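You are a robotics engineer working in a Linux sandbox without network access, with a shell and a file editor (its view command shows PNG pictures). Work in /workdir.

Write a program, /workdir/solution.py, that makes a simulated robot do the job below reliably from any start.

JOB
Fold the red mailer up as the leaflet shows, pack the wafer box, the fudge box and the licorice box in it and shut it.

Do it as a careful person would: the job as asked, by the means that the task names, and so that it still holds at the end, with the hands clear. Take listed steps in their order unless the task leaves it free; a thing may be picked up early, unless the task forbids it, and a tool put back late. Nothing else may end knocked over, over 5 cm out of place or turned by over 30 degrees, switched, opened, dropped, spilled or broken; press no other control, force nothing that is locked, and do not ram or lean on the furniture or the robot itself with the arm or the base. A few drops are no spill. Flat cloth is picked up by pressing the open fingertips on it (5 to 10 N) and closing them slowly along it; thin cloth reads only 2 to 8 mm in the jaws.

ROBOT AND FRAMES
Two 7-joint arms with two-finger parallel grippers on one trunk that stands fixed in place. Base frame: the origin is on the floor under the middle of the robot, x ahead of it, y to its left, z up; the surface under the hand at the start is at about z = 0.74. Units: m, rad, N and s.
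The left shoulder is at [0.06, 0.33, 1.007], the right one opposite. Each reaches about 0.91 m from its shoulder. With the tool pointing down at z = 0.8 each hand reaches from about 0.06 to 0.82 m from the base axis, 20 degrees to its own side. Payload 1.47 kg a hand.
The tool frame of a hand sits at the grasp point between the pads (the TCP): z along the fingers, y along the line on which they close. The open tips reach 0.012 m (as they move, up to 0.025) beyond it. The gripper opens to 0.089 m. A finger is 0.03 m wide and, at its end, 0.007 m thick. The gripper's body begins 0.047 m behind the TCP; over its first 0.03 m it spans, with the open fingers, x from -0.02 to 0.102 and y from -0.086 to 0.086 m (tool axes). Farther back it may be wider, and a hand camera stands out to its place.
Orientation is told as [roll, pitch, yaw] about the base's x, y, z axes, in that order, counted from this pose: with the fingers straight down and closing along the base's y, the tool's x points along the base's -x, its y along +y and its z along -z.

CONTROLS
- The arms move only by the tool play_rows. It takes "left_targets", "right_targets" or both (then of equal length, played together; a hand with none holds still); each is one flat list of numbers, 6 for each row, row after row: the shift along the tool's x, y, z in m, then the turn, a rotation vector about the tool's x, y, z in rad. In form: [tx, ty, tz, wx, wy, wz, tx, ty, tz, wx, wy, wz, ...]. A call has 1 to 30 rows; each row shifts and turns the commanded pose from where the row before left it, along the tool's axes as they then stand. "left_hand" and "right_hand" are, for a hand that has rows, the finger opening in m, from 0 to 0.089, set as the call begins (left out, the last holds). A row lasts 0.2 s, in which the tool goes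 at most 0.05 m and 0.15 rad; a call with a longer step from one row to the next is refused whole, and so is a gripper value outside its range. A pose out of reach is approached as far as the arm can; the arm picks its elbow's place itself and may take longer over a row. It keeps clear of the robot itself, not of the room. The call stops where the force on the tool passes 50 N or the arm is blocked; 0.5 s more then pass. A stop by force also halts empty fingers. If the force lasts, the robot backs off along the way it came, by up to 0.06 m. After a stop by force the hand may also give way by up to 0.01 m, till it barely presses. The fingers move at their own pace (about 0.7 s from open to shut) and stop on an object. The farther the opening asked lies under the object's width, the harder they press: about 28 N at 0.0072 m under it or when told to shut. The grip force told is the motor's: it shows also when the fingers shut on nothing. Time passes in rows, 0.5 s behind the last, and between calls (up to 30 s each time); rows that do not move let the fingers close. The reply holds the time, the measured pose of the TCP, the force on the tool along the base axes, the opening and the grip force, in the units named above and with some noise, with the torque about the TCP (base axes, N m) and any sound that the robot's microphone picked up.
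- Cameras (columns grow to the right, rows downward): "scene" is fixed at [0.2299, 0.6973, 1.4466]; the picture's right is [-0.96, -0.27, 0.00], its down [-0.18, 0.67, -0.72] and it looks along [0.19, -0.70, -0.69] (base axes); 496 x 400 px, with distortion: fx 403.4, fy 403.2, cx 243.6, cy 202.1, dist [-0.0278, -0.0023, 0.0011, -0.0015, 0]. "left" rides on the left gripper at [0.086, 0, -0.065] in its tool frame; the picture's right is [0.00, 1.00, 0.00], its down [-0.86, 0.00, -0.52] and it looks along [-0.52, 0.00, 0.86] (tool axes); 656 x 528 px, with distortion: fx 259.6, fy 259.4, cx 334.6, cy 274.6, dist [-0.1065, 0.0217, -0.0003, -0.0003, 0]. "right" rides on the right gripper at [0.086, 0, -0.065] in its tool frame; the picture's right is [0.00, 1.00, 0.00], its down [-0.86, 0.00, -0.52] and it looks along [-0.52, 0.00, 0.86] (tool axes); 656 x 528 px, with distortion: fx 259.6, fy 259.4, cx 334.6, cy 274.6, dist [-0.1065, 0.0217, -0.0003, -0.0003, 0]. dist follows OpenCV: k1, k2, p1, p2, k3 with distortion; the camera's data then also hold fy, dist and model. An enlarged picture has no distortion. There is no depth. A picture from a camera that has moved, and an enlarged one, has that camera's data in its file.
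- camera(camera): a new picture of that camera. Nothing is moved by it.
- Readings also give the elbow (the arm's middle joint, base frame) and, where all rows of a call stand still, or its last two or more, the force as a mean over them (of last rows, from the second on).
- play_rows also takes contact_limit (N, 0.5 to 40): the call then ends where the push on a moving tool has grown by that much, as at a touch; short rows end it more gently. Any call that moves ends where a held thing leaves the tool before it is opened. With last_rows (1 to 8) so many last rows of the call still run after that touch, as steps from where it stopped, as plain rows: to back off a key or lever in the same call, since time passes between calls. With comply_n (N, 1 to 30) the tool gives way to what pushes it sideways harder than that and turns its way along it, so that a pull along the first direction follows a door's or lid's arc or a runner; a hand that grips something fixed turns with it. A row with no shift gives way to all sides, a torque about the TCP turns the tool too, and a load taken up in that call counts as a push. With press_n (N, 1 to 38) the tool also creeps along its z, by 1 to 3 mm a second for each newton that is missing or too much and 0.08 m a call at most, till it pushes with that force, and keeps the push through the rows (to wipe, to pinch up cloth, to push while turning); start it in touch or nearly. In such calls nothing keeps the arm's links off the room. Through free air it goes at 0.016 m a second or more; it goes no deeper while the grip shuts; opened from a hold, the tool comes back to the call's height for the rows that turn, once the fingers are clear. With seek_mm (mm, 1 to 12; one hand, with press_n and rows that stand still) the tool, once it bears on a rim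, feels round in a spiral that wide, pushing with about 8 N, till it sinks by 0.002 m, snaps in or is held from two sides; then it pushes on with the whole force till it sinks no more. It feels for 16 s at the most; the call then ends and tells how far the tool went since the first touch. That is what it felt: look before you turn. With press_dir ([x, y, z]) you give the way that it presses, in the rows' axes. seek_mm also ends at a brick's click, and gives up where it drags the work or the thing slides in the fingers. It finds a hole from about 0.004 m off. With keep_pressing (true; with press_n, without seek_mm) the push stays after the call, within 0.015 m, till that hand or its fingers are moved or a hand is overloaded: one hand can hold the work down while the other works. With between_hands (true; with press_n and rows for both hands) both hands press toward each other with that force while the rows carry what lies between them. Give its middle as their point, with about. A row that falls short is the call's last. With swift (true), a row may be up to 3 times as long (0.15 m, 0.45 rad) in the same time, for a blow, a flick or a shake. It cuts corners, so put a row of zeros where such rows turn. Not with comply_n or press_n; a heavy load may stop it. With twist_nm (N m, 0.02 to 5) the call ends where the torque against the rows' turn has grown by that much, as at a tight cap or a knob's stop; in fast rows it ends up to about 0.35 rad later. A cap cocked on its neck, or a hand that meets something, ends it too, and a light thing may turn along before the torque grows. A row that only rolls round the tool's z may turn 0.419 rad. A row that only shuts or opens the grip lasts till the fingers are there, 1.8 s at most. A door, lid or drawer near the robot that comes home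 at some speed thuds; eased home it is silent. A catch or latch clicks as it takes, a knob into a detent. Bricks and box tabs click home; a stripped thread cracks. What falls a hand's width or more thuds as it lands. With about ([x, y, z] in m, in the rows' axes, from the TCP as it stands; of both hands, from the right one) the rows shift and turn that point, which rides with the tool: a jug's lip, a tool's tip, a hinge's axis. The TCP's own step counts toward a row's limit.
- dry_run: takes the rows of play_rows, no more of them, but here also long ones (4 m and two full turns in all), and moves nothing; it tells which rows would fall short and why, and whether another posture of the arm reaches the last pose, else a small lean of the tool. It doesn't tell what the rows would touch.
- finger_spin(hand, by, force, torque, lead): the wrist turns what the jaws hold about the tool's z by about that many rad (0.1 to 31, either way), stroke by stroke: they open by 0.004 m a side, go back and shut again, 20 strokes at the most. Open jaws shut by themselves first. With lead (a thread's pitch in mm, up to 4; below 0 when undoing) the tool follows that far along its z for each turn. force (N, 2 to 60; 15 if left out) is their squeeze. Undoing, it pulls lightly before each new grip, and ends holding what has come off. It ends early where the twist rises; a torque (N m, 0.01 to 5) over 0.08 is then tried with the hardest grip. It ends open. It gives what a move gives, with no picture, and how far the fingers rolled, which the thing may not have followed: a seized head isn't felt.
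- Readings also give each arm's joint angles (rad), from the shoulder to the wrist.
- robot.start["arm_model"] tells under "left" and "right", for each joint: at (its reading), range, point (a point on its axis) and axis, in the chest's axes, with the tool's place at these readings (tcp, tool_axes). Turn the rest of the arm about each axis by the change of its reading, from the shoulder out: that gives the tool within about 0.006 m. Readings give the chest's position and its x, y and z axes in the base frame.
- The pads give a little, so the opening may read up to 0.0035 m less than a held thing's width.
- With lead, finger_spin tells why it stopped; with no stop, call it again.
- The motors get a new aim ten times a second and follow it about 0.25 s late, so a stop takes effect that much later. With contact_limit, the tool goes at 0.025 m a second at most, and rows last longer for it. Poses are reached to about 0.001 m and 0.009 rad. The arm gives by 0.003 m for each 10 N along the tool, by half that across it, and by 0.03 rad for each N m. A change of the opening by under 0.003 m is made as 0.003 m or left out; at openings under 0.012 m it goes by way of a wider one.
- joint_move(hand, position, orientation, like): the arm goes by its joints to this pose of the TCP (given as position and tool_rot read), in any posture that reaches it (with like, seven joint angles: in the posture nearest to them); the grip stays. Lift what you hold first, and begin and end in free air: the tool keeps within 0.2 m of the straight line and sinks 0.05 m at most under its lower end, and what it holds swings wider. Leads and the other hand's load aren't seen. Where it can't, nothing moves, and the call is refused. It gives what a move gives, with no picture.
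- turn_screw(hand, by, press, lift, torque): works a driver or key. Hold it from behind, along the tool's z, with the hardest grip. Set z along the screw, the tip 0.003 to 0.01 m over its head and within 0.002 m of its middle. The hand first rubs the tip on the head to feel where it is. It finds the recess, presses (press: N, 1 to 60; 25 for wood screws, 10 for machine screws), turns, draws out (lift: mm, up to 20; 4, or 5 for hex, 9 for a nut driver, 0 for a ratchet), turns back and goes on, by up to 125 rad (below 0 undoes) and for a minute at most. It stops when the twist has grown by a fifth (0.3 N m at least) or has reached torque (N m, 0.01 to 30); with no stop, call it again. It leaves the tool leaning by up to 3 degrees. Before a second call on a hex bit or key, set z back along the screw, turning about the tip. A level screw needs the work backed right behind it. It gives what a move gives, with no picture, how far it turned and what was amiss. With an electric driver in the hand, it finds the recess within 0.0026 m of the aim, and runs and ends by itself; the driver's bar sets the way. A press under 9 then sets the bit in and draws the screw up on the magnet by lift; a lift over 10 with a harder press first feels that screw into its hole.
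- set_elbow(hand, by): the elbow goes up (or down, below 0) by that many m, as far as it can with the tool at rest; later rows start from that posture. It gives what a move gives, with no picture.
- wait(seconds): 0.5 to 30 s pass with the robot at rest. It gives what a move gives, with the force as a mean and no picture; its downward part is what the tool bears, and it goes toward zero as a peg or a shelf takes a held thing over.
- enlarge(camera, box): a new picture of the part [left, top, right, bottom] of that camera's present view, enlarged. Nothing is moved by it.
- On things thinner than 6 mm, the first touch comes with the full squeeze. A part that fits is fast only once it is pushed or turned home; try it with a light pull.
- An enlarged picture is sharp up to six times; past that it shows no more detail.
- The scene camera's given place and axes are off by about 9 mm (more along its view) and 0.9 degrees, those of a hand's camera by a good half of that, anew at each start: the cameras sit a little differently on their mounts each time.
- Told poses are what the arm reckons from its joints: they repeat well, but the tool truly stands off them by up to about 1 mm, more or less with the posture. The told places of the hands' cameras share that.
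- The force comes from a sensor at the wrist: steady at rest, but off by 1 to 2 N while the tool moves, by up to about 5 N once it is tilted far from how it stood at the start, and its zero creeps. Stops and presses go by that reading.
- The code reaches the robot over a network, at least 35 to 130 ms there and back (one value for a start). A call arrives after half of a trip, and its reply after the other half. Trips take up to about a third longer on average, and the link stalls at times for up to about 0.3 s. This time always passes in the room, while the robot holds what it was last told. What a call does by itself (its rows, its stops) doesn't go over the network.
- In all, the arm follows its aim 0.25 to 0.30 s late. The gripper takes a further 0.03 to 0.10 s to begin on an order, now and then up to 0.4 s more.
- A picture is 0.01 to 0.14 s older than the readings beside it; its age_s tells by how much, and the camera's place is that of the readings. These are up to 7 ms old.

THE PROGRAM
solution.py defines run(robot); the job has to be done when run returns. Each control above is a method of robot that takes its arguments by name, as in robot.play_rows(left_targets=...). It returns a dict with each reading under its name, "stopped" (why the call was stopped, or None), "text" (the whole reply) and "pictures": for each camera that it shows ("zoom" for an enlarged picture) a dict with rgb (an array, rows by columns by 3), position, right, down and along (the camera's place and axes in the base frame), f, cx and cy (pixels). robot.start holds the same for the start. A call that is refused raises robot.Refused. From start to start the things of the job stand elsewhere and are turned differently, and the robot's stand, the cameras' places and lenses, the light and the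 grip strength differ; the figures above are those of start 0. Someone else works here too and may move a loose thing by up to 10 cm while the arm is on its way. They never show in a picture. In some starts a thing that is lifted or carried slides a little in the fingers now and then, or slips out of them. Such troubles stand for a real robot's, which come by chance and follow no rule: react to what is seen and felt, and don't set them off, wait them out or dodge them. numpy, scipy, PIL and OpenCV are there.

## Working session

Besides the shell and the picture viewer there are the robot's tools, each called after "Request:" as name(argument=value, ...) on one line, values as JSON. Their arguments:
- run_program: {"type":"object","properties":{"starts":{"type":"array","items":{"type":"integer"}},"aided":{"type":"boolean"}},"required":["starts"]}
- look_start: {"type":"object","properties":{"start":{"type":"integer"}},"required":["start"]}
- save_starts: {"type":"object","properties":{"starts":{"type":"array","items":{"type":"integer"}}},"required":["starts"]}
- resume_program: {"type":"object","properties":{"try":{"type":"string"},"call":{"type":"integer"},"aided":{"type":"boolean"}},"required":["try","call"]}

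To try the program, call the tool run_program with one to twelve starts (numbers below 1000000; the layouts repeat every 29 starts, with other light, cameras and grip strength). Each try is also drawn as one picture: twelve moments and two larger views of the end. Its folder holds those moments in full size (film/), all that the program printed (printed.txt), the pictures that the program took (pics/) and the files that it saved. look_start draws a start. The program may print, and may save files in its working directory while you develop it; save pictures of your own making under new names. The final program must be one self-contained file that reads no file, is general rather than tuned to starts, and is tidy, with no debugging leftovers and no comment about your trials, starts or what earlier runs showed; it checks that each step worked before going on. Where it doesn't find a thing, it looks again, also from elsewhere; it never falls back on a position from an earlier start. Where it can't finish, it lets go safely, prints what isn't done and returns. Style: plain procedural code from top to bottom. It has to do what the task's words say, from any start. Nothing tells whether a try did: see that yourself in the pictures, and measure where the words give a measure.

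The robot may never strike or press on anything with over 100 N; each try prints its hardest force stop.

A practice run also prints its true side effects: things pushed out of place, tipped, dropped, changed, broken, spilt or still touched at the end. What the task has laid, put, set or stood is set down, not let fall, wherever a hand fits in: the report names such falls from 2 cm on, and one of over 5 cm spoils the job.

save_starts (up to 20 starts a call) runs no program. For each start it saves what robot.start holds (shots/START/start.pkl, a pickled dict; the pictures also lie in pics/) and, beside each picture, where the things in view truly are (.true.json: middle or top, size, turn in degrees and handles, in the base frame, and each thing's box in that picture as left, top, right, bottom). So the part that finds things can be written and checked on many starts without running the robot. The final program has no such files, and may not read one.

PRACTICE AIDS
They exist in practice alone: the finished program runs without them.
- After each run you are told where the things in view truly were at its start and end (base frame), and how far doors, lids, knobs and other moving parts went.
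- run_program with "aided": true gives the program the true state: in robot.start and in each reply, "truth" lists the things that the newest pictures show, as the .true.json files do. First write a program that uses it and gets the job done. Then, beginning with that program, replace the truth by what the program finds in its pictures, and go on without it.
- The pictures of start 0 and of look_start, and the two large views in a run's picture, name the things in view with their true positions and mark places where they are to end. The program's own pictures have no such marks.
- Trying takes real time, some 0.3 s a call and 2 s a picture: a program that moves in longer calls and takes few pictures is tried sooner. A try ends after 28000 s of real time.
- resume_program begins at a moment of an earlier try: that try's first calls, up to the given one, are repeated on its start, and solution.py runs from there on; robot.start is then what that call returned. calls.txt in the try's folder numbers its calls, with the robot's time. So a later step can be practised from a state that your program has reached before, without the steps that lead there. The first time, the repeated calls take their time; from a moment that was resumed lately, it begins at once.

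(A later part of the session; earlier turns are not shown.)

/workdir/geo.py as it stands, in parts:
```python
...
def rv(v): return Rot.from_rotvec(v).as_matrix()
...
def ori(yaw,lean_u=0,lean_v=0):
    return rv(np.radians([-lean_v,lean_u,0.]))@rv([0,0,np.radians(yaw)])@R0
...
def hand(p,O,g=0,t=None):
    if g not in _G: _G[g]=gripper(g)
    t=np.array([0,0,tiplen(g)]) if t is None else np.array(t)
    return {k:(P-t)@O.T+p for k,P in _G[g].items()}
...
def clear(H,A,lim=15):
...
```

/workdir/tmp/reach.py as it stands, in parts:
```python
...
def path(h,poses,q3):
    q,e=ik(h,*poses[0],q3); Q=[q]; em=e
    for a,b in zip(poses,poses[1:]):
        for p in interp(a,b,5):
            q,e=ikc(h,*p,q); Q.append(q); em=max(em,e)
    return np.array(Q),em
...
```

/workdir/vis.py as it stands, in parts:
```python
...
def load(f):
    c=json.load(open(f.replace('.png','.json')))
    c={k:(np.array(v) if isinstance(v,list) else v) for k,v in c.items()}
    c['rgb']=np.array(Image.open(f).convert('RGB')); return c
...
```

```bash
cd /workdir && cat src/dev.py e1.py; cat tmp/lg.py; ls runs | tail -5
```

```text
# ================= DEV OVERLAY =================
import pickle, json, types, traceback
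np.set_printoptions(precision=1, suppress=True, linewidth=200)
ARM={"left": {"at": [0.49777, -0.05655, 0.04625, 1.9724, 0.00297, 1.22592, -2.5981], "range": [[-3.05433, 3.05433], [-2.02458, 2.05949], [-3.05433, 3.05433], [-0.05236, 3.15905], [-3.05433, 3.05433], [-1.65806, 3.10669], [-3.05433, 3.05433]], "point": [[0.06, 0.33, 0.0], [0.06, 0.33, 0.0], [0.0454, 0.3379, 0.2925], [0.0903, 0.3108, 0.2955], [0.3886, 0.1305, 0.2526], [0.3886, 0.1305, 0.2526], [0.4536, 0.0912, 0.1556]], "axis": [[0.0, 0.0, -1.0], [0.4775, 0.8786, 0.0], [0.0497, -0.027, -0.9984], [0.5175, 0.8557, 0.0026], [-0.8057, 0.4863, 0.3382], [0.5167, 0.8562, -0.0001], [0.0002, 0.0, 1.0]], "tcp": [0.4536, 0.0912, 0.0058], "tool_axes": [[-1.0, -0.0005, 0.0002], [-0.0005, 1.0, 0.0], [-0.0002, 0.0, -1.0]]}, "right": {"at": [-1.12277, -0.62116, 0.96325, 2.1478, 0.50475, 1.40639, 2.78991], "range": [[-3.05433, 3.05433], [-2.02458, 2.05949], [-3.05433, 3.05433], [-0.05236, 3.15905], [-3.05433, 3.05433], [-1.65806, 3.10669], [-3.05433, 3.05433]], "point": [[0.06, -0.33, 0.0], [0.06, -0.33, 0.0], [-0.0139, -0.1763, 0.2383], [0.0355, -0.1796, 0.2557], [0.3762, -0.2642, 0.266], [0.3762, -0.2642, 0.266], [0.4474, -0.2904, 0.1689]], "axis": [[0.0, 0.0, 1.0], [0.9013, 0.4332, 0.0], [-0.2521, 0.5245, 0.8132], [0.2253, 0.8491, -0.4778], [0.9262, -0.3388, -0.1652], [0.3434, 0.9392, -0.001], [-0.0018, -0.0004, -1.0]], "tcp": [0.4471, -0.2904, 0.0191], "tool_axes": [[-1.0, -0.0012, 0.0018], [-0.0012, 1.0, -0.0004], [-0.0018, -0.0004, -1.0]]}}
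EDGE=[.19,.395,.335,.25,.24,.395,.395,.285,.39,.195,.38,.39,.285,.23,.39,.385,.30,.21,.295,.205,.245,.23,.285,.21,.295,.26,.375,.39,.40]
LAY=[[318, 139], [559, 110], [526, 63], [413, 24], [410, 77], [539, 146], [560, 141], [467, 112], [559, 191], [354, 171], [554, 108], [503, 151], [510, 27], [440, 136], [582, 86], [502, 178], [475, 156], [306, 197], [448, 173], [353, 152], [392, 153], [356, 216], [447, 102], [366, 168], [433, 155], [461, 172], [557, 37], [524, 153], [605, 130]]
D={'log':[],'T':{},'pics':0,'seen':set()}
TN={'front wall':'front','back wall':'back','lid':'lid','tuck flap':'tuck'}
for _h in SIDE: TN.update({_h+' front ear':_h+' front ear',_h+' back ear':_h+' back ear',_h+' lid wing':_h+' wing',_h+' outer wall':_h+' outer',_h+' wall top':_h+' top',_h+' inner wall':_h+' inner'})
short=lambda k:''.join(w[0] for w in k.split()) if ' ' in k else k
def wrap_robot(robot):
    def make(n):
        def f(**k):
            r=getattr(robot,n)(**k)
            T={t['name'].replace('red mailer ',''):t for t in r.get('truth',[])}; D['T'].update(T); D['now']=T
            D['log'].append((n,k,{a:b for a,b in r.items() if a not in('pictures',)},{c:{a:b for a,b in p.items() if a!='rgb'} for c,p in r.get('pictures',{}).items()},D.get('tag')))
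            for nm,t in T.items():
                if nm.endswith(' box') or nm in('red mailer','treat board'):
                    c=np.array([*np.array(t['centre'])*1000,t['yaw']]); o=D.setdefault('pos',{}).get(nm)
                    if o is not None and np.abs(c-o)[:3].max()>15 and not(nm=='red mailer' and 'press_n' in k) and not (nm.endswith(' box') and S['taken from'] is not None): print('  [%d] JUMP %s %s->%s'%(len(D['log']),nm,o,c))
                    D['pos'][nm]=c
            for l in r['text'].split('\n'):
                if n in('camera','enlarge') or l.startswith(('stops so far','t: ','left_','right_','chest ','left joints allow','right joints allow','hardest press')) or 'left the tool' in l or 'as much as was asked' in l: continue
                print('  [%d] %s'%(len(D['log']),l[:170]))
            return r
        return f
    st=dict(robot.start)
    if 'left_position' not in st: st=robot.wait(seconds=0.5)
    st.setdefault('arm_model',ARM)
    D['T'].update({t['name'].replace('red mailer ',''):t for t in st.get('truth',[])})
    return types.SimpleNamespace(start=st,Refused=robot.Refused,**{n:make(n) for n in('play_rows','joint_move','wait','camera','enlarge')})
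def true_place(T=None):
    T=T or D['T']; m=T['red mailer']; c=np.array(m['centre'])*1000; a=wrap(m['yaw']+90); num=den=0
    for k,(u,v) in {'front wall':(-51.5,0),'back wall':(51.5,0),'left outer wall':(0,93.4),'right outer wall':(0,-93.4)}.items():
        if k in T:
            d=turn(z=-a)@(np.array(T[k]['pivot'])*1000-c)
            if np.hypot(d[0]-u,d[1]-v)<3: num+=u*d[1]-v*d[0]; den+=u*u+v*v
    return np.array([c[0],c[1],a+np.degrees(num/(den+12000))])
def true_fold(T=None): return {TN[k]:t['now'] for k,t in (T or D['T']).items() if k in TN and 'now' in t}
def true_boxes(): return {n:np.array([*(np.array(D['T'][n+' box']['centre'])*1000-TABLE),D['T'][n+' box']['yaw']]) for n in BOXES if n+' box' in D['T']}
def true_look(hand,*a,**k):
    import sys
    D['tag']=sys._getframe(1).f_code.co_name+':'+sys._getframe(2).f_code.co_name
    for c in D.get('cams',lambda h:[h])(hand): S['robot'].camera(camera=c)
    if 'red mailer' not in D['now']: S['robot'].camera(camera='scene')
    D['tag']=None
    S['held at']={h:measured(h)[0] for h in SIDE}
    old=S['place']; S['place']=true_place(); S['fold'].update(true_fold()); S['boxes']=true_boxes()
    if np.hypot(*(S['place']-old)[:2])>6 or abs(S['place'][2]-old[2])>2.5: print('  moved',S['place']-old,'->',S['place'])
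def note(tag,hand=None):
    if tag.split()[0] in D.get('mute',()): return
    F=true_fold(); last=D.setdefault('lastfold',{}); ch=' '.join('%s=%.0f'%(short(k),v) for k,v in F.items() if abs(v-last.get(k,0))>2.5); last.update({k:v for k,v in F.items() if abs(v-last.get(k,0))>2.5})
    d=true_place()-S['place']
    print('%d %s:'%(len(D['log']),tag),*(('F',force(hand).round(0),'w%.0f'%opening(hand)) if hand else ()),ch,d if np.abs(d).max()>2.5 else '')
def dev_run(robot,job):
    try:
        begin(wrap_robot(robot))
        if 0:
            S['place']=true_place(); k=int(np.argmin(np.linalg.norm(np.array(LAY)-S['place'][:2],axis=1))); S['table']=(EDGE[k]*1000,EDGE[k]*1000+450); S['boxes']=true_boxes(); S['fold'].update(true_fold())
        job()
    except Exception as e:
        print('FAILED',repr(e),[f.name+':%d'%f.lineno for f in traceback.extract_tb(e.__traceback__)][1:])
    pickle.dump(D['log'],open('log.pkl','wb'))

_look=look
def look(hand=None,*creases):
    import sys
    D['tag']=sys._getframe(1).f_code.co_name+':'+sys._getframe(2).f_code.co_name; tag=D['tag']
    try: return _look(hand,*creases)
    finally:
        D['tag']=None
        if 'red mailer' in D['T']:
            e=S['place']-true_place(); F=true_fold(); c=' '.join('%s=%.0f/%.0f'%(short(k),S['fold'][k],F.get(k,-99)) for k in creases)
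            bad=np.abs(e).max()>3 or abs(e[2])>1.5 or S['debug'][2]<100 or S['debug'][3]>0.12
            if bad: print('  [%d] look %s err %s %s'%(len(D['log']),tag,e,S['debug']))
            if c: print(' ',len(D['log']),c,end='\n' if hand is None else '')
D['mute']=('peel','front','back','ear','side','stage','down','picked','wing','tuck','entered','seen')
def job():
    D['tag']='survey'; survey(); D['tag']=None; B=true_boxes()
    print('place',true_place(),'err',S['place']-true_place(),'table',[int(x) for x in S['table']],'boxes',[int(np.abs(S['boxes'][n]-B[n])[:3].max()) if n in S['boxes'] and n in B else None for n in BOXES])
    for words,*step in STEPS:
        carry_out(*step)
    note('end')
def run(robot):
    def j():
        S['place']=np.zeros(3); job()
    dev_run(robot,j)
import sys,pickle,glob,numpy as np
sys.path.insert(0,'/workdir')
from off import *
np.set_printoptions(precision=1,suppress=True,linewidth=220)
d=glob.glob('/workdir/runs/%s'%(sys.argv[1].replace(':','_start') if ':' in sys.argv[1] else sys.argv[1]+'_*'))[0]; L=pickle.load(open(d+'/log.pkl','rb')); a,b=int(sys.argv[2]),int(sys.argv[3]); TT={}; last={}
for i in range(0,min(b,len(L))):
    n,k,r,p,tag=L[i]
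    TT.update({t['name'].replace('red mailer ',''):t for t in r.get('truth',[])})
    if i<a-1: continue
    h=k.get('hand') or ('left' if 'left_targets' in k else 'right' if 'right_targets' in k else None)
    o='%d %s'%(i+1,n[:5]); S['place']=true_place(TT); S['reading']=r
    if h: o+=' %s n%d %s tip%s F%s w%.0f'%(h[0],len(k.get(h+'_targets',[]))//6,''.join('%s%s'%(x[0],k[x]) for x in('press_n','contact_limit') if x in k),tip_now(h),force(h).round(0),opening(h))
    if h and 'o' in sys.argv[4:]: o+=' other%s F%s'%(measured(OTHER[h])[0],force(OTHER[h]).round(0))
    if h and 'q' in sys.argv[4:]: o+=' q%s'%np.round(r[h+'_joint angles'],2).tolist()
    F=true_fold(TT); ch={k:v for k,v in F.items() if abs(v-last.get(k,0))>1.5}; last.update(ch)
    if np.abs(S['place']-last.get('place',0)).max()>1.2: o+=' M%s'%S['place']; last['place']=S['place']
    print(o,' '.join('%s=%.0f'%(short(k),v) for k,v in ch.items()),tag or '')
085_start1
085_start17
086_start17
087_start35
087_start46
```

```bash
cd /workdir && cat runs/087_start35/printed.txt | cut -c1-220; echo ------; cat runs/087_start46/printed.txt | cut -c1-220; cat tmp/m2.py | head -40; cat mock.py | head -70
```

```text
place [560.  140.   -4.1] err [ 0.4  0.4 -0.2] table [399, 882] boxes [1, 2, 1]
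  44 front=10/8  62 front=97/88
72 slid: F [ 7. -3. 20.] w77 front=87 rfe=-14 lfe=-14 [-50.3  26.7   6.6]
  [99] stopped in row 28 (right hand): the force on the tool passed its limit at 50 N (the readings are from after the stop); the commanded pose is now the measured one
  102 back=0/1  109 back=0/0  116 back=0/0  123 back=0/0  130 back=0/0  137 back=0/0  144 back=0/0  151 back=0/0Trying again: the back panel did not come off the table.
  158 back=0/0
168 slid: F [-8. -4. 22.] w76 front=72 [33.1 30.  -6.8]
  198 back=0/1  207 back=4/4  223 back=35/34
  251 back=88/86
  [264] look approach:fold_ear err [ 1.   0.4 -0.1] (1, [1.01], 199, 0.14)
  [289] look fold_ears:carry_out err [ 1.8 -3.4 -0.1] (1, [1.53], 219, 0.03)
  289 rbe=96/99 rfe=96/-8  296 rbe=96/99 rfe=96/-8
  334 lbe=95/99 lfe=96/97  341 lbe=97/99 lfe=96/97
  364 li=5/5  382 lo=47/47
  405 ri=5/4  423 ro=0/1
  444 ri=35/43  451 ri=35/43  458 ri=35/43  465 ri=36/43  [472] look lift_edge:raise_side err [ 0.9 -3.4 -0.2] (1, [1.5], 164, 0.01)
  472 ri=36/43  479 ri=36/43  [486] look lift_edge:raise_side err [ 1.  -3.2 -0.1] (1, [1.51], 164, 0.01)
  486 ri=36/43  493 ri=36/43Trying again: the right inner panel did not come off the table.
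  500 ro=-0/1
  [521] look lift_edge:raise_side err [ 0.5 -3.5  0. ] (1, [1.51], 169, 0.01)
  521 ri=35/43  528 ri=37/43  535 ri=37/43  542 ri=37/43  549 ri=37/43  556 ri=37/43  563 ri=37/43  570 ri=37/43Trying again: the right inner panel did not come off the table.
  577 ro=0/1
  598 ri=36/43  605 ri=36/43  612 ri=37/43  619 ri=36/43  626 ri=36/43  633 ri=36/43  640 ri=36/43  647 ri=36/43Trying again: the right inner panel did not come off the table.
  654 ro=0/1
FAILED RuntimeError('four tries were not enough') ['j:1161', 'job:1157', 'carry_out:1052']
------
place [306. 197.  -3.] err [ 0.  -0.   0.1] table [198, 702] boxes [1, 9, 1]
36 slid: F [-8.  1. 19.] w77  [ 90.8 -20.6 -10.9]
50 slid: F [-3. -1. 20.] w77  [12.7  4.7  2.5]
  80 front=10/10  98 front=91/88
  121 back=1/3  130 back=3/4  [142] JUMP red mailer [ 401.  187.  741. -101.]->[399. 183. 771. -96.]
  [146] look carry_out:job err [-8.6  1.7 -0.3] (2, [1.59, 1.55], 445, 0.18)
  146 back=-0/34
  [151] look approach:pin err [ 36.1 -10.8  -0. ] (2, [1.21, 1.71], 164, 0.12)
Trying again: the mailer had moved.
  [156] look carry_out:job err [-8.5  1.4 -0.3] (2, [1.36, 1.61], 442, 0.18)
  156 back=-0/34
  [161] look approach:pin err [ 36.2 -10.2  -0. ] (2, [1.26, 1.71], 166, 0.12)
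Trying again: the mailer had moved.
  [166] look carry_out:job err [-8.5  1.6 -0.3] (2, [1.23, 1.63], 440, 0.17)
  166 back=-0/34
  [171] look approach:pin err [ 36.2 -10.1  -0. ] (2, [1.26, 1.7], 165, 0.12)
Trying again: the mailer had moved.
  [176] look carry_out:job err [-8.5  1.5 -0.3] (2, [1.22, 1.64], 441, 0.17)
  176 back=-0/34
FAILED RuntimeError('four tries were not enough') ['j:1161', 'job:1157', 'carry_out:1052']
import sys; sys.path.insert(0,'/workdir')
from mock import *
S['boxes']={}
def wrapb(f):
    def g():
        S['held at']={h:measured(h)[0] for h in SIDE}; f()
    return g
G['lift_edge']=lambda *a:None
for x,y,a in ((468,252,-11),(500,170,0),(500,230,0),(470,200,-10),(520,150,10),(500,270,0)):
    show('ears %d %d %d'%(x,y,a),trial((x,y,a),UP,wrapb(lambda:(fold_ears(),fold_sides(),close_mailer()))),q=True,lim=0.3)
for x,y in ((350,130),(350,220),(450,150),(540,130),(540,200),(400,260)):
    show('front %d %d'%(x,y),trial((x,y,0),{},wrapb(fold_front_wall)),q=True,lim=.3)
for x,y,a in ((340,140,0),(340,220,0),(400,250,-10),(420,150,0),(450,130,0),(500,170,0),(500,230,0)):
    show('back %d %d %d'%(x,y,a),trial((x,y,a),{'front':87,'back':35},wrapb(lambda:(start_back_wall(),fold_back_wall()))),q=True,lim=.3)
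# kinematic mock: runs the steps with a teleporting robot, records posture margins
import sys, pickle, numpy as np, time
src=''.join(open('/workdir/src/'+f).read() for f in ('a_core.py','b_model.py','c_steps.py'))
G={}; exec(src,G); globals().update({k:v for k,v in G.items() if not k.startswith('__')})
LOG=[]
class Mock:
    def __init__(s):
        s.start=pickle.load(open('/workdir/shots/4/start.pkl','rb')); s.r={k:v for k,v in s.start.items() if k!='pictures'}; s.r['text']='click'
    def setp(s,h,p,R):
        s.r=dict(s.r); s.r[h+'_position']=p; s.r[h+'_tool_rot']=Rotation.from_matrix(R@DOWN).as_euler('xyz')
    def play_rows(s,**k):
        h='left' if 'left_targets' in k else 'right'; p=np.array(s.r[h+'_position']); R=Rotation.from_euler('xyz',s.r[h+'_tool_rot']).as_matrix()@DOWN
        rows=np.reshape(k[h+'_targets'],(-1,6))
        if 'contact_limit' in k: rows=rows[:max(1,len(rows)//2)]
        q=np.array([s.r[h+'_joint angles']]); m=9
        for r in rows:
            p=p+R@r[:3]; R=R@Rotation.from_rotvec(r[3:]).as_matrix()
            q,e=follow(h,q,(p*1000-TABLE,R),3); mm=(posture_margin(h,q)-e/10)[0]
            if mm<m: m=mm; qm=q[0]
        s.setp(h,p,R); s.r[h+'_joint angles']=q[0]; s.r['stopped']='touch' if 'contact_limit' in k else None
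        if 'press_dir' in k: s.r[h+'_ft_force']=-10*R@k['press_dir']
        LOG.append((name(),h,m,qm)); return s.r
    def joint_move(s,hand,position,orientation,like):
        s.setp(hand,np.array(position),Rotation.from_euler('xyz',orientation).as_matrix()@DOWN); s.r[hand+'_joint angles']=like; return s.r
    def wait(s,seconds): return s.r
def name():
    f=sys._getframe(2); n=[]
    while f: n.append(f.f_code.co_name); f=f.f_back
    n=[x for x in n if x not in('play','move','touch','approach','set_grip','press_down','<module>','main','trial','<lambda>')]
    return n[0] if n[0]!='pin' else 'pin:'+n[1]
G['look']=lambda *a,**k:None; G['note']=lambda *a,**k:None
def trial(place,fold,f):
    LOG.clear(); begin(Mock()); S['place']=np.array(place,float); S['fold'].update(fold); f()
    out={}
    for n,h,m,q in LOG:
        k=n+'/'+h[0]
        if k not in out or m<out[k][0]: out[k]=(m,q)
    return out
def show(tag,out,lim=0.35,q=False):
    print(tag,'min %.2f'%min(v[0] for v in out.values()),' '.join('%s=%.2f%s'%(k,v[0],np.round(v[1],1) if q else '') for k,v in out.items() if v[0]<lim),flush=True)
UP={'front':87,'back':87,'tuck':16}
```

```bash
cd /workdir && python3 tmp/lg.py 087:35 84 103 o q | cut -c1-260; python3 - <<'E'
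import pickle
L=pickle.load(open('/workdir/runs/087_start35/log.pkl','rb'))
for i in (88,89,90,97,98,99):
    print(i+1,L[i][0],{k:v for k,v in L[i][1].items() if 'targets' not in k}); print(L[i][2]['text'][:900]) if i in (97,98) else None
E
```

```text
84 camer M[497.  171.    3.1] front=87 rfe=-14 lfe=-14 approach:pin
85 play_ r n4  tip[ 2.2 44.8 57.3] F[-1. -0.  1.] w0 other[440.1 439.7 299.8] F[-0. -0.  0.] q[0.8, 0.7, 0.09, 1.6, 0.17, 0.49, -2.47]  
86 play_ r n2  tip[ 1.8 44.3 12.7] F[-0. -1.  1.] w0 other[440.1 439.7 299.7] F[-0. -0.  0.] q[0.81, 0.78, 0.08, 1.6, 0.2, 0.41, -2.51]  
87 play_ r n6 c4 tip[ 1.8 45.6  5.8] F[-0. -0.  2.] w0 other[440.1 439.7 299.8] F[-0. -0.  0.] q[0.81, 0.8, 0.08, 1.6, 0.2, 0.4, -2.5]  
88 play_ r n8 p26 tip[ 1.5 45.   4.5] F[-8. -9. 29.] w0 other[439.6 439.4 300.1] F[-0. -0.  0.] q[0.78, 0.8, 0.11, 1.61, 0.2, 0.37, -2.52]  
89 play_ l n1  tip[-43.2 264.9 276.2] F[-0. -0.  0.] w73 other[493.2 207.2  26.8] F[-8. -9. 29.] q[-0.38, -0.2, -0.04, 2.05, 0.24, 1.41, 1.1]  
90 joint l n0  tip[213.  119.3 129.7] F[-0. -1.  0.] w73 other[493.3 207.4  26.8] F[-7. -8. 29.] q[-0.32, 0.74, 0.56, 1.29, -0.39, 1.21, -2.51]  
91 camer  approach:start_back_wall
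92 camer  approach:start_back_wall
93 play_ l n4  tip[212.5 121.8  41.2] F[-0. -0.  0.] w0 other[493.4 207.4  26.8] F[-7. -8. 29.] q[-0.34, 0.86, 0.55, 1.37, -0.47, 1.04, -2.47]  
94 play_ l n3  tip[216.3 122.4   8.4] F[-0. -1.  0.] w0 other[493.4 207.5  26.8] F[-7. -8. 29.] q[-0.32, 0.89, 0.51, 1.42, -0.52, 0.94, -2.44]  
95 play_ l n7 c2 tip[215.8 122.1   0.9] F[ 0. -0.  1.] w0 other[493.4 207.5  26.8] F[-7. -8. 29.] q[-0.32, 0.9, 0.51, 1.42, -0.52, 0.93, -2.43]  
96 play_ l n1  tip[216.9 122.8   1. ] F[-0. -0.  0.] w0 other[493.5 207.6  26.8] F[-7. -8. 29.] q[-0.33, 0.9, 0.51, 1.42, -0.52, 0.92, -2.44]  
97 play_ l n17 c3 tip[210.5 120.5   1.3] F[ 2. -0.  0.] w0 other[493.5 207.6  26.8] F[-7. -8. 29.] q[-0.34, 0.88, 0.51, 1.46, -0.52, 0.9, -2.43]  
98 play_ l n2  tip[210.2 119.9   0.5] F[-1. -0.  3.] w0 other[493.5 207.6  26.8] F[-7. -8. 28.] q[-0.33, 0.89, 0.51, 1.44, -0.51, 0.92, -2.42]  
99 play_ l n29 p9 tip[193.8 119.4  61.4] F[ 0. -0.  1.] w0 other[494.3 208.1  28.3] F[-1. -1.  2.] q[-0.38, 0.74, 0.56, 1.53, -0.46, 0.98, -2.44]  
100 play_ l n2  tip[226.  130.   64.5] F[-0. -0.  0.] w0 other[494.3 208.2  28. ] F[-1. -1.  4.] q[-0.34, 0.84, 0.54, 1.33, -0.46, 1.07, -2.48]  
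101 camer  lift_edge:start_back_wall
102 camer  lift_edge:start_back_wall
103 play_ l n3  tip[216.6 123.    9.2] F[ 0. -1.  0.] w0 other[494.3 208.2  28. ] F[-1. -1.  4.] q[-0.33, 0.88, 0.51, 1.42, -0.51, 0.93, -2.44]  
89 play_rows {}
90 joint_move {'hand': 'left', 'position': [0.7034721016280743, 0.30073224494146766, 0.8939938234886147], 'orientation': [0.0, 0.0, 0.38147715890656947], 'like': [-0.34879028001935986, 0.7521718727722017, 0.6000000000000001, 1.292486534502305, -0.42292924349441297, 1.2222854042857354, -2.4932513625539503]}
91 camera {'camera': 'scene'}
98 play_rows {}
t: 172.1
left_position: [0.7013, 0.302, 0.7647]
left_tool_rot: [-0.002, -0.028, 0.387]
left_ft_force: [-1.3, -0.4, 2.8]
left_wrist_torque: [0.01, 0.04, -0.01]
left_gripper_width: 0.0
left_gripper_force: 22.1
left_joint angles: [-0.33, 0.89, 0.513, 1.44, -0.511, 0.918, -2.424]
left_elbow: [0.3109, 0.389, 1.1559]
right_position: [0.4935, 0.2076, 0.7668]
right_tool_rot: [0.372, -0.143, 0.026]
right_ft_force: [-6.3, -8.0, 28.5]
right_still pressing with: 26
right_wrist_torque: [0.05, 0.42, 0.1]
right_gripper_width: 0.0
right_gripper_force: 22.3
right_joint angles: [0.782, 0.803, 0.112, 1.613, 0.201, 0.37, -2.525]
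right_elbow: [0.2309, -0.1519, 1.1729]
left joints allow a turn about the tool's z of: [0.698, -6.109]
chest position: [-0.0004, -0.0003, 1.0071]
chest axes: [[1.0, 0.0, 0.0007], [0.0, 1.0, 0.0004], [-0.0007, -0.0004, 1.0]]
99 play_rows {'press_n': 9, 'press_dir': [0.9993908270190959, 2.0403787305899867e-17, -0.03489949670250097]}
t: 178.2
left_position: [0.6847, 0.301, 0.8256]
left_tool_rot: [-0.004, -0.03, 0.389]
left_ft_force: [0.3, -0.4, 0.8]
left_wrist_torque: [0.05, 0.03, 0.01]
left_gripper_width: 0.0
left_gripper_force: 22.7
left_joint angles: [-0.38, 0.737, 0.565, 1.529, -0.459, 0.981, -2.438]
left_elbow: [0.284, 0.3888, 1.194]
right_position: [0.4943, 0.2081, 0.7683]
right_tool_rot: [0.372, -0.14, 0.028]
right_ft_force: [-0.9, -0.9, 2.5]
right_wrist_torque: [0.02, 0.02, -0.01]
right_gripper_width: 0.0
right_gripper_force: 22.9
right_joint angles: [0.775, 0.803, 0.119, 1.609, 0.195, 0.375, -2.524]
right_elbow: [0.232, -0.153, 1.1731]
left joints allow a turn about the tool's z of: [0.698, -6.109]
chest position: [0.0001, -0.0, 1.0071]
chest axes: [[1.0, 0.0, 0.0001], [0.0, 1.0, 0.0001], [-0.0001, -0.0001, 1.0]]
stops so far: 1, the hardest at 50 N
stopped in row 28 (right hand): the force on the tool passe
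100 play_rows {}
```

```bash
cd /workdir && cat geo.py | cut -c1-220 | head -70; python3 - <<'E'
import pickle
L=pickle.load(open('/workdir/runs/085_start1/log.pkl','rb'))
last=None
for i,(n,k,r,p,t) in enumerate(L):
    if n=='camera': continue
    s=tuple(h for h in('left','right') if h+'_still pressing with' in r)
    if s!=last: print(i+1,n[:5],k.get('hand') or ('L' if 'left_targets' in k else 'R' if 'right_targets' in k else ''),s,str(r['stopped'])[:30],end=' | ')
    last=s
E
```

```text
import numpy as np, cv2
from scipy.spatial.transform import Rotation as Rot
def rv(v): return Rot.from_rotvec(v).as_matrix()
R0=np.diag([-1.,1,-1])
def ori(yaw,lean_u=0,lean_v=0):
    return rv(np.radians([-lean_v,lean_u,0.]))@rv([0,0,np.radians(yaw)])@R0
def sym(p): return p+[(u,-v) for u,v in p[::-1]]
PAN={'base':(None,None,None,[(-51.5,-93.4),(51.5,-93.4),(51.5,93.4),(-51.5,93.4)]),
 'front':('base',(-51.5,0),(0,1),sym([(-51.5,89.9),(-114,89.9)])),
 'back':('base',(51.5,0),(0,-1),sym([(51.5,89.9),(114.6,89.9)])),
 'lid':('back',(114.6,0),(0,-1),sym([(114.6,82.1),(214.5,82.1)])),
 'tuck':('lid',(214.5,0),(0,-1),sym([(214.5,77),(252,77),(264,71),(270,57)]))}
for n,s in (('L',1),('R',-1)):
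    m=lambda p:[(u,s*v) for u,v in p]
    ear=[(54.5,89.9),(54.5,132),(58,135),(97,135),(110,112),(112,89.9)]
    PAN['bear'+n]=('back',(0,s*89.9),(s,0),m(ear))
    PAN['fear'+n]=('front',(0,s*89.9),(s,0),m([(-u,v) for u,v in ear]))
    PAN['wing'+n]=('lid',(0,s*82.1),(s,0),m([(117,82.1),(124,100),(140,119),(165,137),(192,137),(211,82.1)]))
    PAN['outer'+n]=('base',(0,s*93.4),(s,0),m([(-53,93.4),(53,93.4),(53,156.4),(-53,156.4)]))
    PAN['top'+n]=('outer'+n,(0,s*156.4),(s,0),m([(-50,156.4),(50,156.4),(50,163.2),(-50,163.2)]))
    PAN['inner'+n]=('top'+n,(0,s*163.2),(s,0),m([(-49.5,163.2),(49.5,163.2),(46,224),(-46,224)]))
def frames(A):
    F={'base':(np.eye(3),np.array([0,0,1.5]))}
    for k,(par,piv,ax,_) in PAN.items():
        if par is None: continue
        R,t=F[par]; Q=rv(np.radians(A.get(k,0))*np.array([*ax,0.])); p=np.array([*piv,0.])
        F[k]=(R@Q,t+R@(p-Q@p))
    return F
def boxpts(x,y,z,st=3.):
    g=[np.linspace(a,b,max(2,int(abs(b-a)/st)+1)) for a,b in (x,y,z)]
    P=np.stack(np.meshgrid(*g,indexing='ij'),-1); m=np.zeros(P.shape[:3],bool)
    m[[0,-1]]=True; m[:,[0,-1]]=True; m[:,:,[0,-1]]=True
    return P[m]
def seg(a,b,hx,r):
    n=int(np.linalg.norm(np.subtract(a,b))/3)+2
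    return np.vstack([boxpts((-hx,hx),(-r,r),(-r,r),5)+[0,*(np.array(a)+(np.subtract(b,a))*t)] for t in np.linspace(0,1,n)])
def tiplen(g): return np.interp(g,[0,20,50,65,89],[24.2,25.0,22.8,19.7,12])
def gripper(g=0):
    T=tiplen(g); parts={}
    el=np.array([np.interp(g,[0,45,89],[50,70,86]),np.interp(g,[0,45,89],[-36,-49,-66])])
    pad=np.vstack([boxpts((-15.4,15.4),(g/2,g/2+6),(T-38,T),2),boxpts((-9,9),(g/2+6,g/2+13),(T-38,T-9),2)])
    link=np.vstack([seg((g/2+10,T-44),(g/2+29,T-60),13,5),seg((g/2+29,T-60),el+[-5,-4],7,4),seg((g/2+9,T-44),(g/4+15,-50),14,5)])
    parts['pad']=np.vstack([pad,pad*[1,-1,1]]); parts['link']=np.vstack([link,link*[1,-1,1]])
    b=[]
    for z in np.arange(-45,-290,-4.):
        hx=np.interp(z,[-150,-45],[37,24]); hy=np.interp(z,[-150,-100,-45],[40,50,51])
        t=np.linspace(0,2*np.pi,60); e=0.5 if z>-150 else 1
        b.append(np.c_[hx*np.sign(np.cos(t))*abs(np.cos(t))**e,hy*np.sign(np.sin(t))*abs(np.sin(t))**e,z+0*t])
    b.append(boxpts((-20,20),(-46,46),(-46,-45),5))
    parts['body']=np.vstack(b); parts['block']=boxpts((-57,-33),(-15,15),(-116,-80),4)
    c=boxpts((-13,13),(-15,15),(-13,13),4)@rv([0,-0.545,0]).T+[89.5,0,-80.5]
    st=np.array([[35+45*t,y,-122+30*t+dz] for t in np.linspace(0,1,14) for y in(-6,6) for dz in (-5,5)])
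    parts['cam']=np.vstack([c,st])
    return parts
_G={}
def hand(p,O,g=0,t=None):
    if g not in _G: _G[g]=gripper(g)
    t=np.array([0,0,tiplen(g)]) if t is None else np.array(t)
    return {k:(P-t)@O.T+p for k,P in _G[g].items()}
def pdist(P,poly):
    poly=np.array(poly,float); a=poly; b=np.roll(poly,-1,0); d=b-a
    w=P[:,None,:2]-a; t=np.clip((w*d).sum(-1)/(d*d).sum(-1),0,1)
    e=np.linalg.norm(w-t[...,None]*d,axis=-1).min(1); cr=d[:,0]*w[...,1]-d[:,1]*w[...,0]
    e[(cr>=0).all(1)|(cr<=0).all(1)]=0
    return np.hypot(e,np.maximum(abs(P[:,2])-1.5,0))
def clear(H,A,lim=15):
    F=frames(A); out={}
    for k,(R,t) in F.items():
        for n,P in H.items():
            d=pdist((P-t)@R,PAN[k][3]).min()
1 play_ L () None | 21 play_ L ('left',) None | 22 play_ L () None | 36 play_ L ('left',) None | 37 play_ L () None | 51 play_ L ('left',) None | 52 play_ L () None | 66 play_ L ('left',) None | 67 play_ L () None | 81 play_ L ('left',) None | 114 play_ L () None | 124 play_ L ('left',) None | 125 play_ L () None | 139 play_ R ('right',) None | 178 play_ R () None | 188 play_ R ('right',) None | 202 play_ R () stopped in row 3 (right hand): | 213 play_ L ('left',) None | 247 play_ L () None | 257 play_ R ('right',) None | 321 play_ R () None | 331 play_ L ('left',) None | 395 play_ L () None | 494 play_ L ('left',) None | 511 play_ L () stopped in row 3 (left hand):  | 522 play_ R ('right',) None | 570 play_ R () None | 
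```

```bash
cd /workdir && tail -8 geo.py | cut -c1-200; cat > tmp/g9.py <<'E'
import sys; sys.path.insert(0,'/workdir')
from geo import *
A={'front':88,'back':88}
for s in 'LR': A.update({'bear'+s:90,'fear'+s:90,'outer'+s:90,'top'+s:90,'inner'+s:90})
for nm,w,u,v,z,yaw in (('lic',46,8,-29,11,0),('lic',46,8,-35,11,0),('lic',46,8,-41,11,0),('fud',50,8,29,13,0),('fud',50,8,17,13,0),('fud',50,2,23,13,0),('waf',50,0,0,33,90),('waf',50,0,-12,33,90),('waf',50,0,-25,33,90)):
    O=rv(np.radians([0,-18 if yaw else 0,0]))@rv([0,0,np.radians(yaw)])@ori(0,-18)
    print(nm,u,v,clear(hand(np.array([u,v,z]),O,w),A,12))
E
python3 tmp/g9.py
```

```text
        for H,c in zip(hands,((0,0,200),(0,140,0))):
            for x,y in ((np.vstack(list(H.values()))@M+o)*s).astype(int):
                if 0<=x<im.shape[1] and 0<=y<im.shape[0]: im[y,x]=c
        for k,(R,t) in F.items():
            P=np.c_[np.array(PAN[k][3]),np.zeros(len(PAN[k][3]))]@R.T+t
            cv2.polylines(im,[((P@M+o)*s).astype(np.int32)],True,(220,0,0),1)
        ims.append(im)
    return np.hstack(ims)
lic 8 -29 {'pad-base': 3.2, 'link-fearR': 4.1, 'link-outerR': 3.9, 'link-topR': 0.0, 'body-topR': 9.6, 'link-innerR': 0.0, 'body-innerR': 9.6, 'pad-table': 6.2}
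lic 8 -35 {'pad-base': 3.2, 'link-fearR': 1.1, 'body-fearR': 11.5, 'link-outerR': 0.0, 'body-outerR': 10.1, 'link-topR': 0.0, 'body-topR': 5.8, 'link-innerR': 0.0, 'body-innerR': 6.5, 'pad-table': 6.2}
lic 8 -41 {'pad-base': 3.2, 'pad-bearR': 11.4, 'link-bearR': 8.3, 'pad-fearR': 11.4, 'link-fearR': 0.0, 'body-fearR': 8.9, 'link-outerR': 0.0, 'body-outerR': 6.9, 'link-topR': 0.0, 'body-topR': 3.6, 'pad-innerR': 8.1, 'link-innerR': 0.0, 'body-innerR': 5.1, 'pad-table': 6.2}
fud 8 29 {'pad-base': 5.2, 'link-fearL': 4.6, 'link-outerL': 3.7, 'link-topL': 0.0, 'body-topL': 10.7, 'link-innerL': 0.0, 'body-innerL': 10.9, 'pad-table': 8.2}
fud 8 17 {'pad-base': 5.2, 'link-topL': 8.1, 'link-innerL': 7.9, 'pad-table': 8.2}
fud 2 23 {'pad-base': 5.2, 'link-fearL': 6.8, 'link-outerL': 8.5, 'link-topL': 3.3, 'link-innerL': 3.0, 'pad-table': 8.2}
waf 0 0 {'pad-front': 3.8, 'link-front': 0.0, 'body-front': 11.7, 'link-lid': 7.8}
waf 0 -12 {'pad-front': 3.8, 'link-front': 0.0, 'body-front': 11.7, 'link-lid': 7.8}
waf 0 -25 {'pad-front': 3.8, 'link-front': 0.0, 'body-front': 11.7, 'link-lid': 7.8}
```

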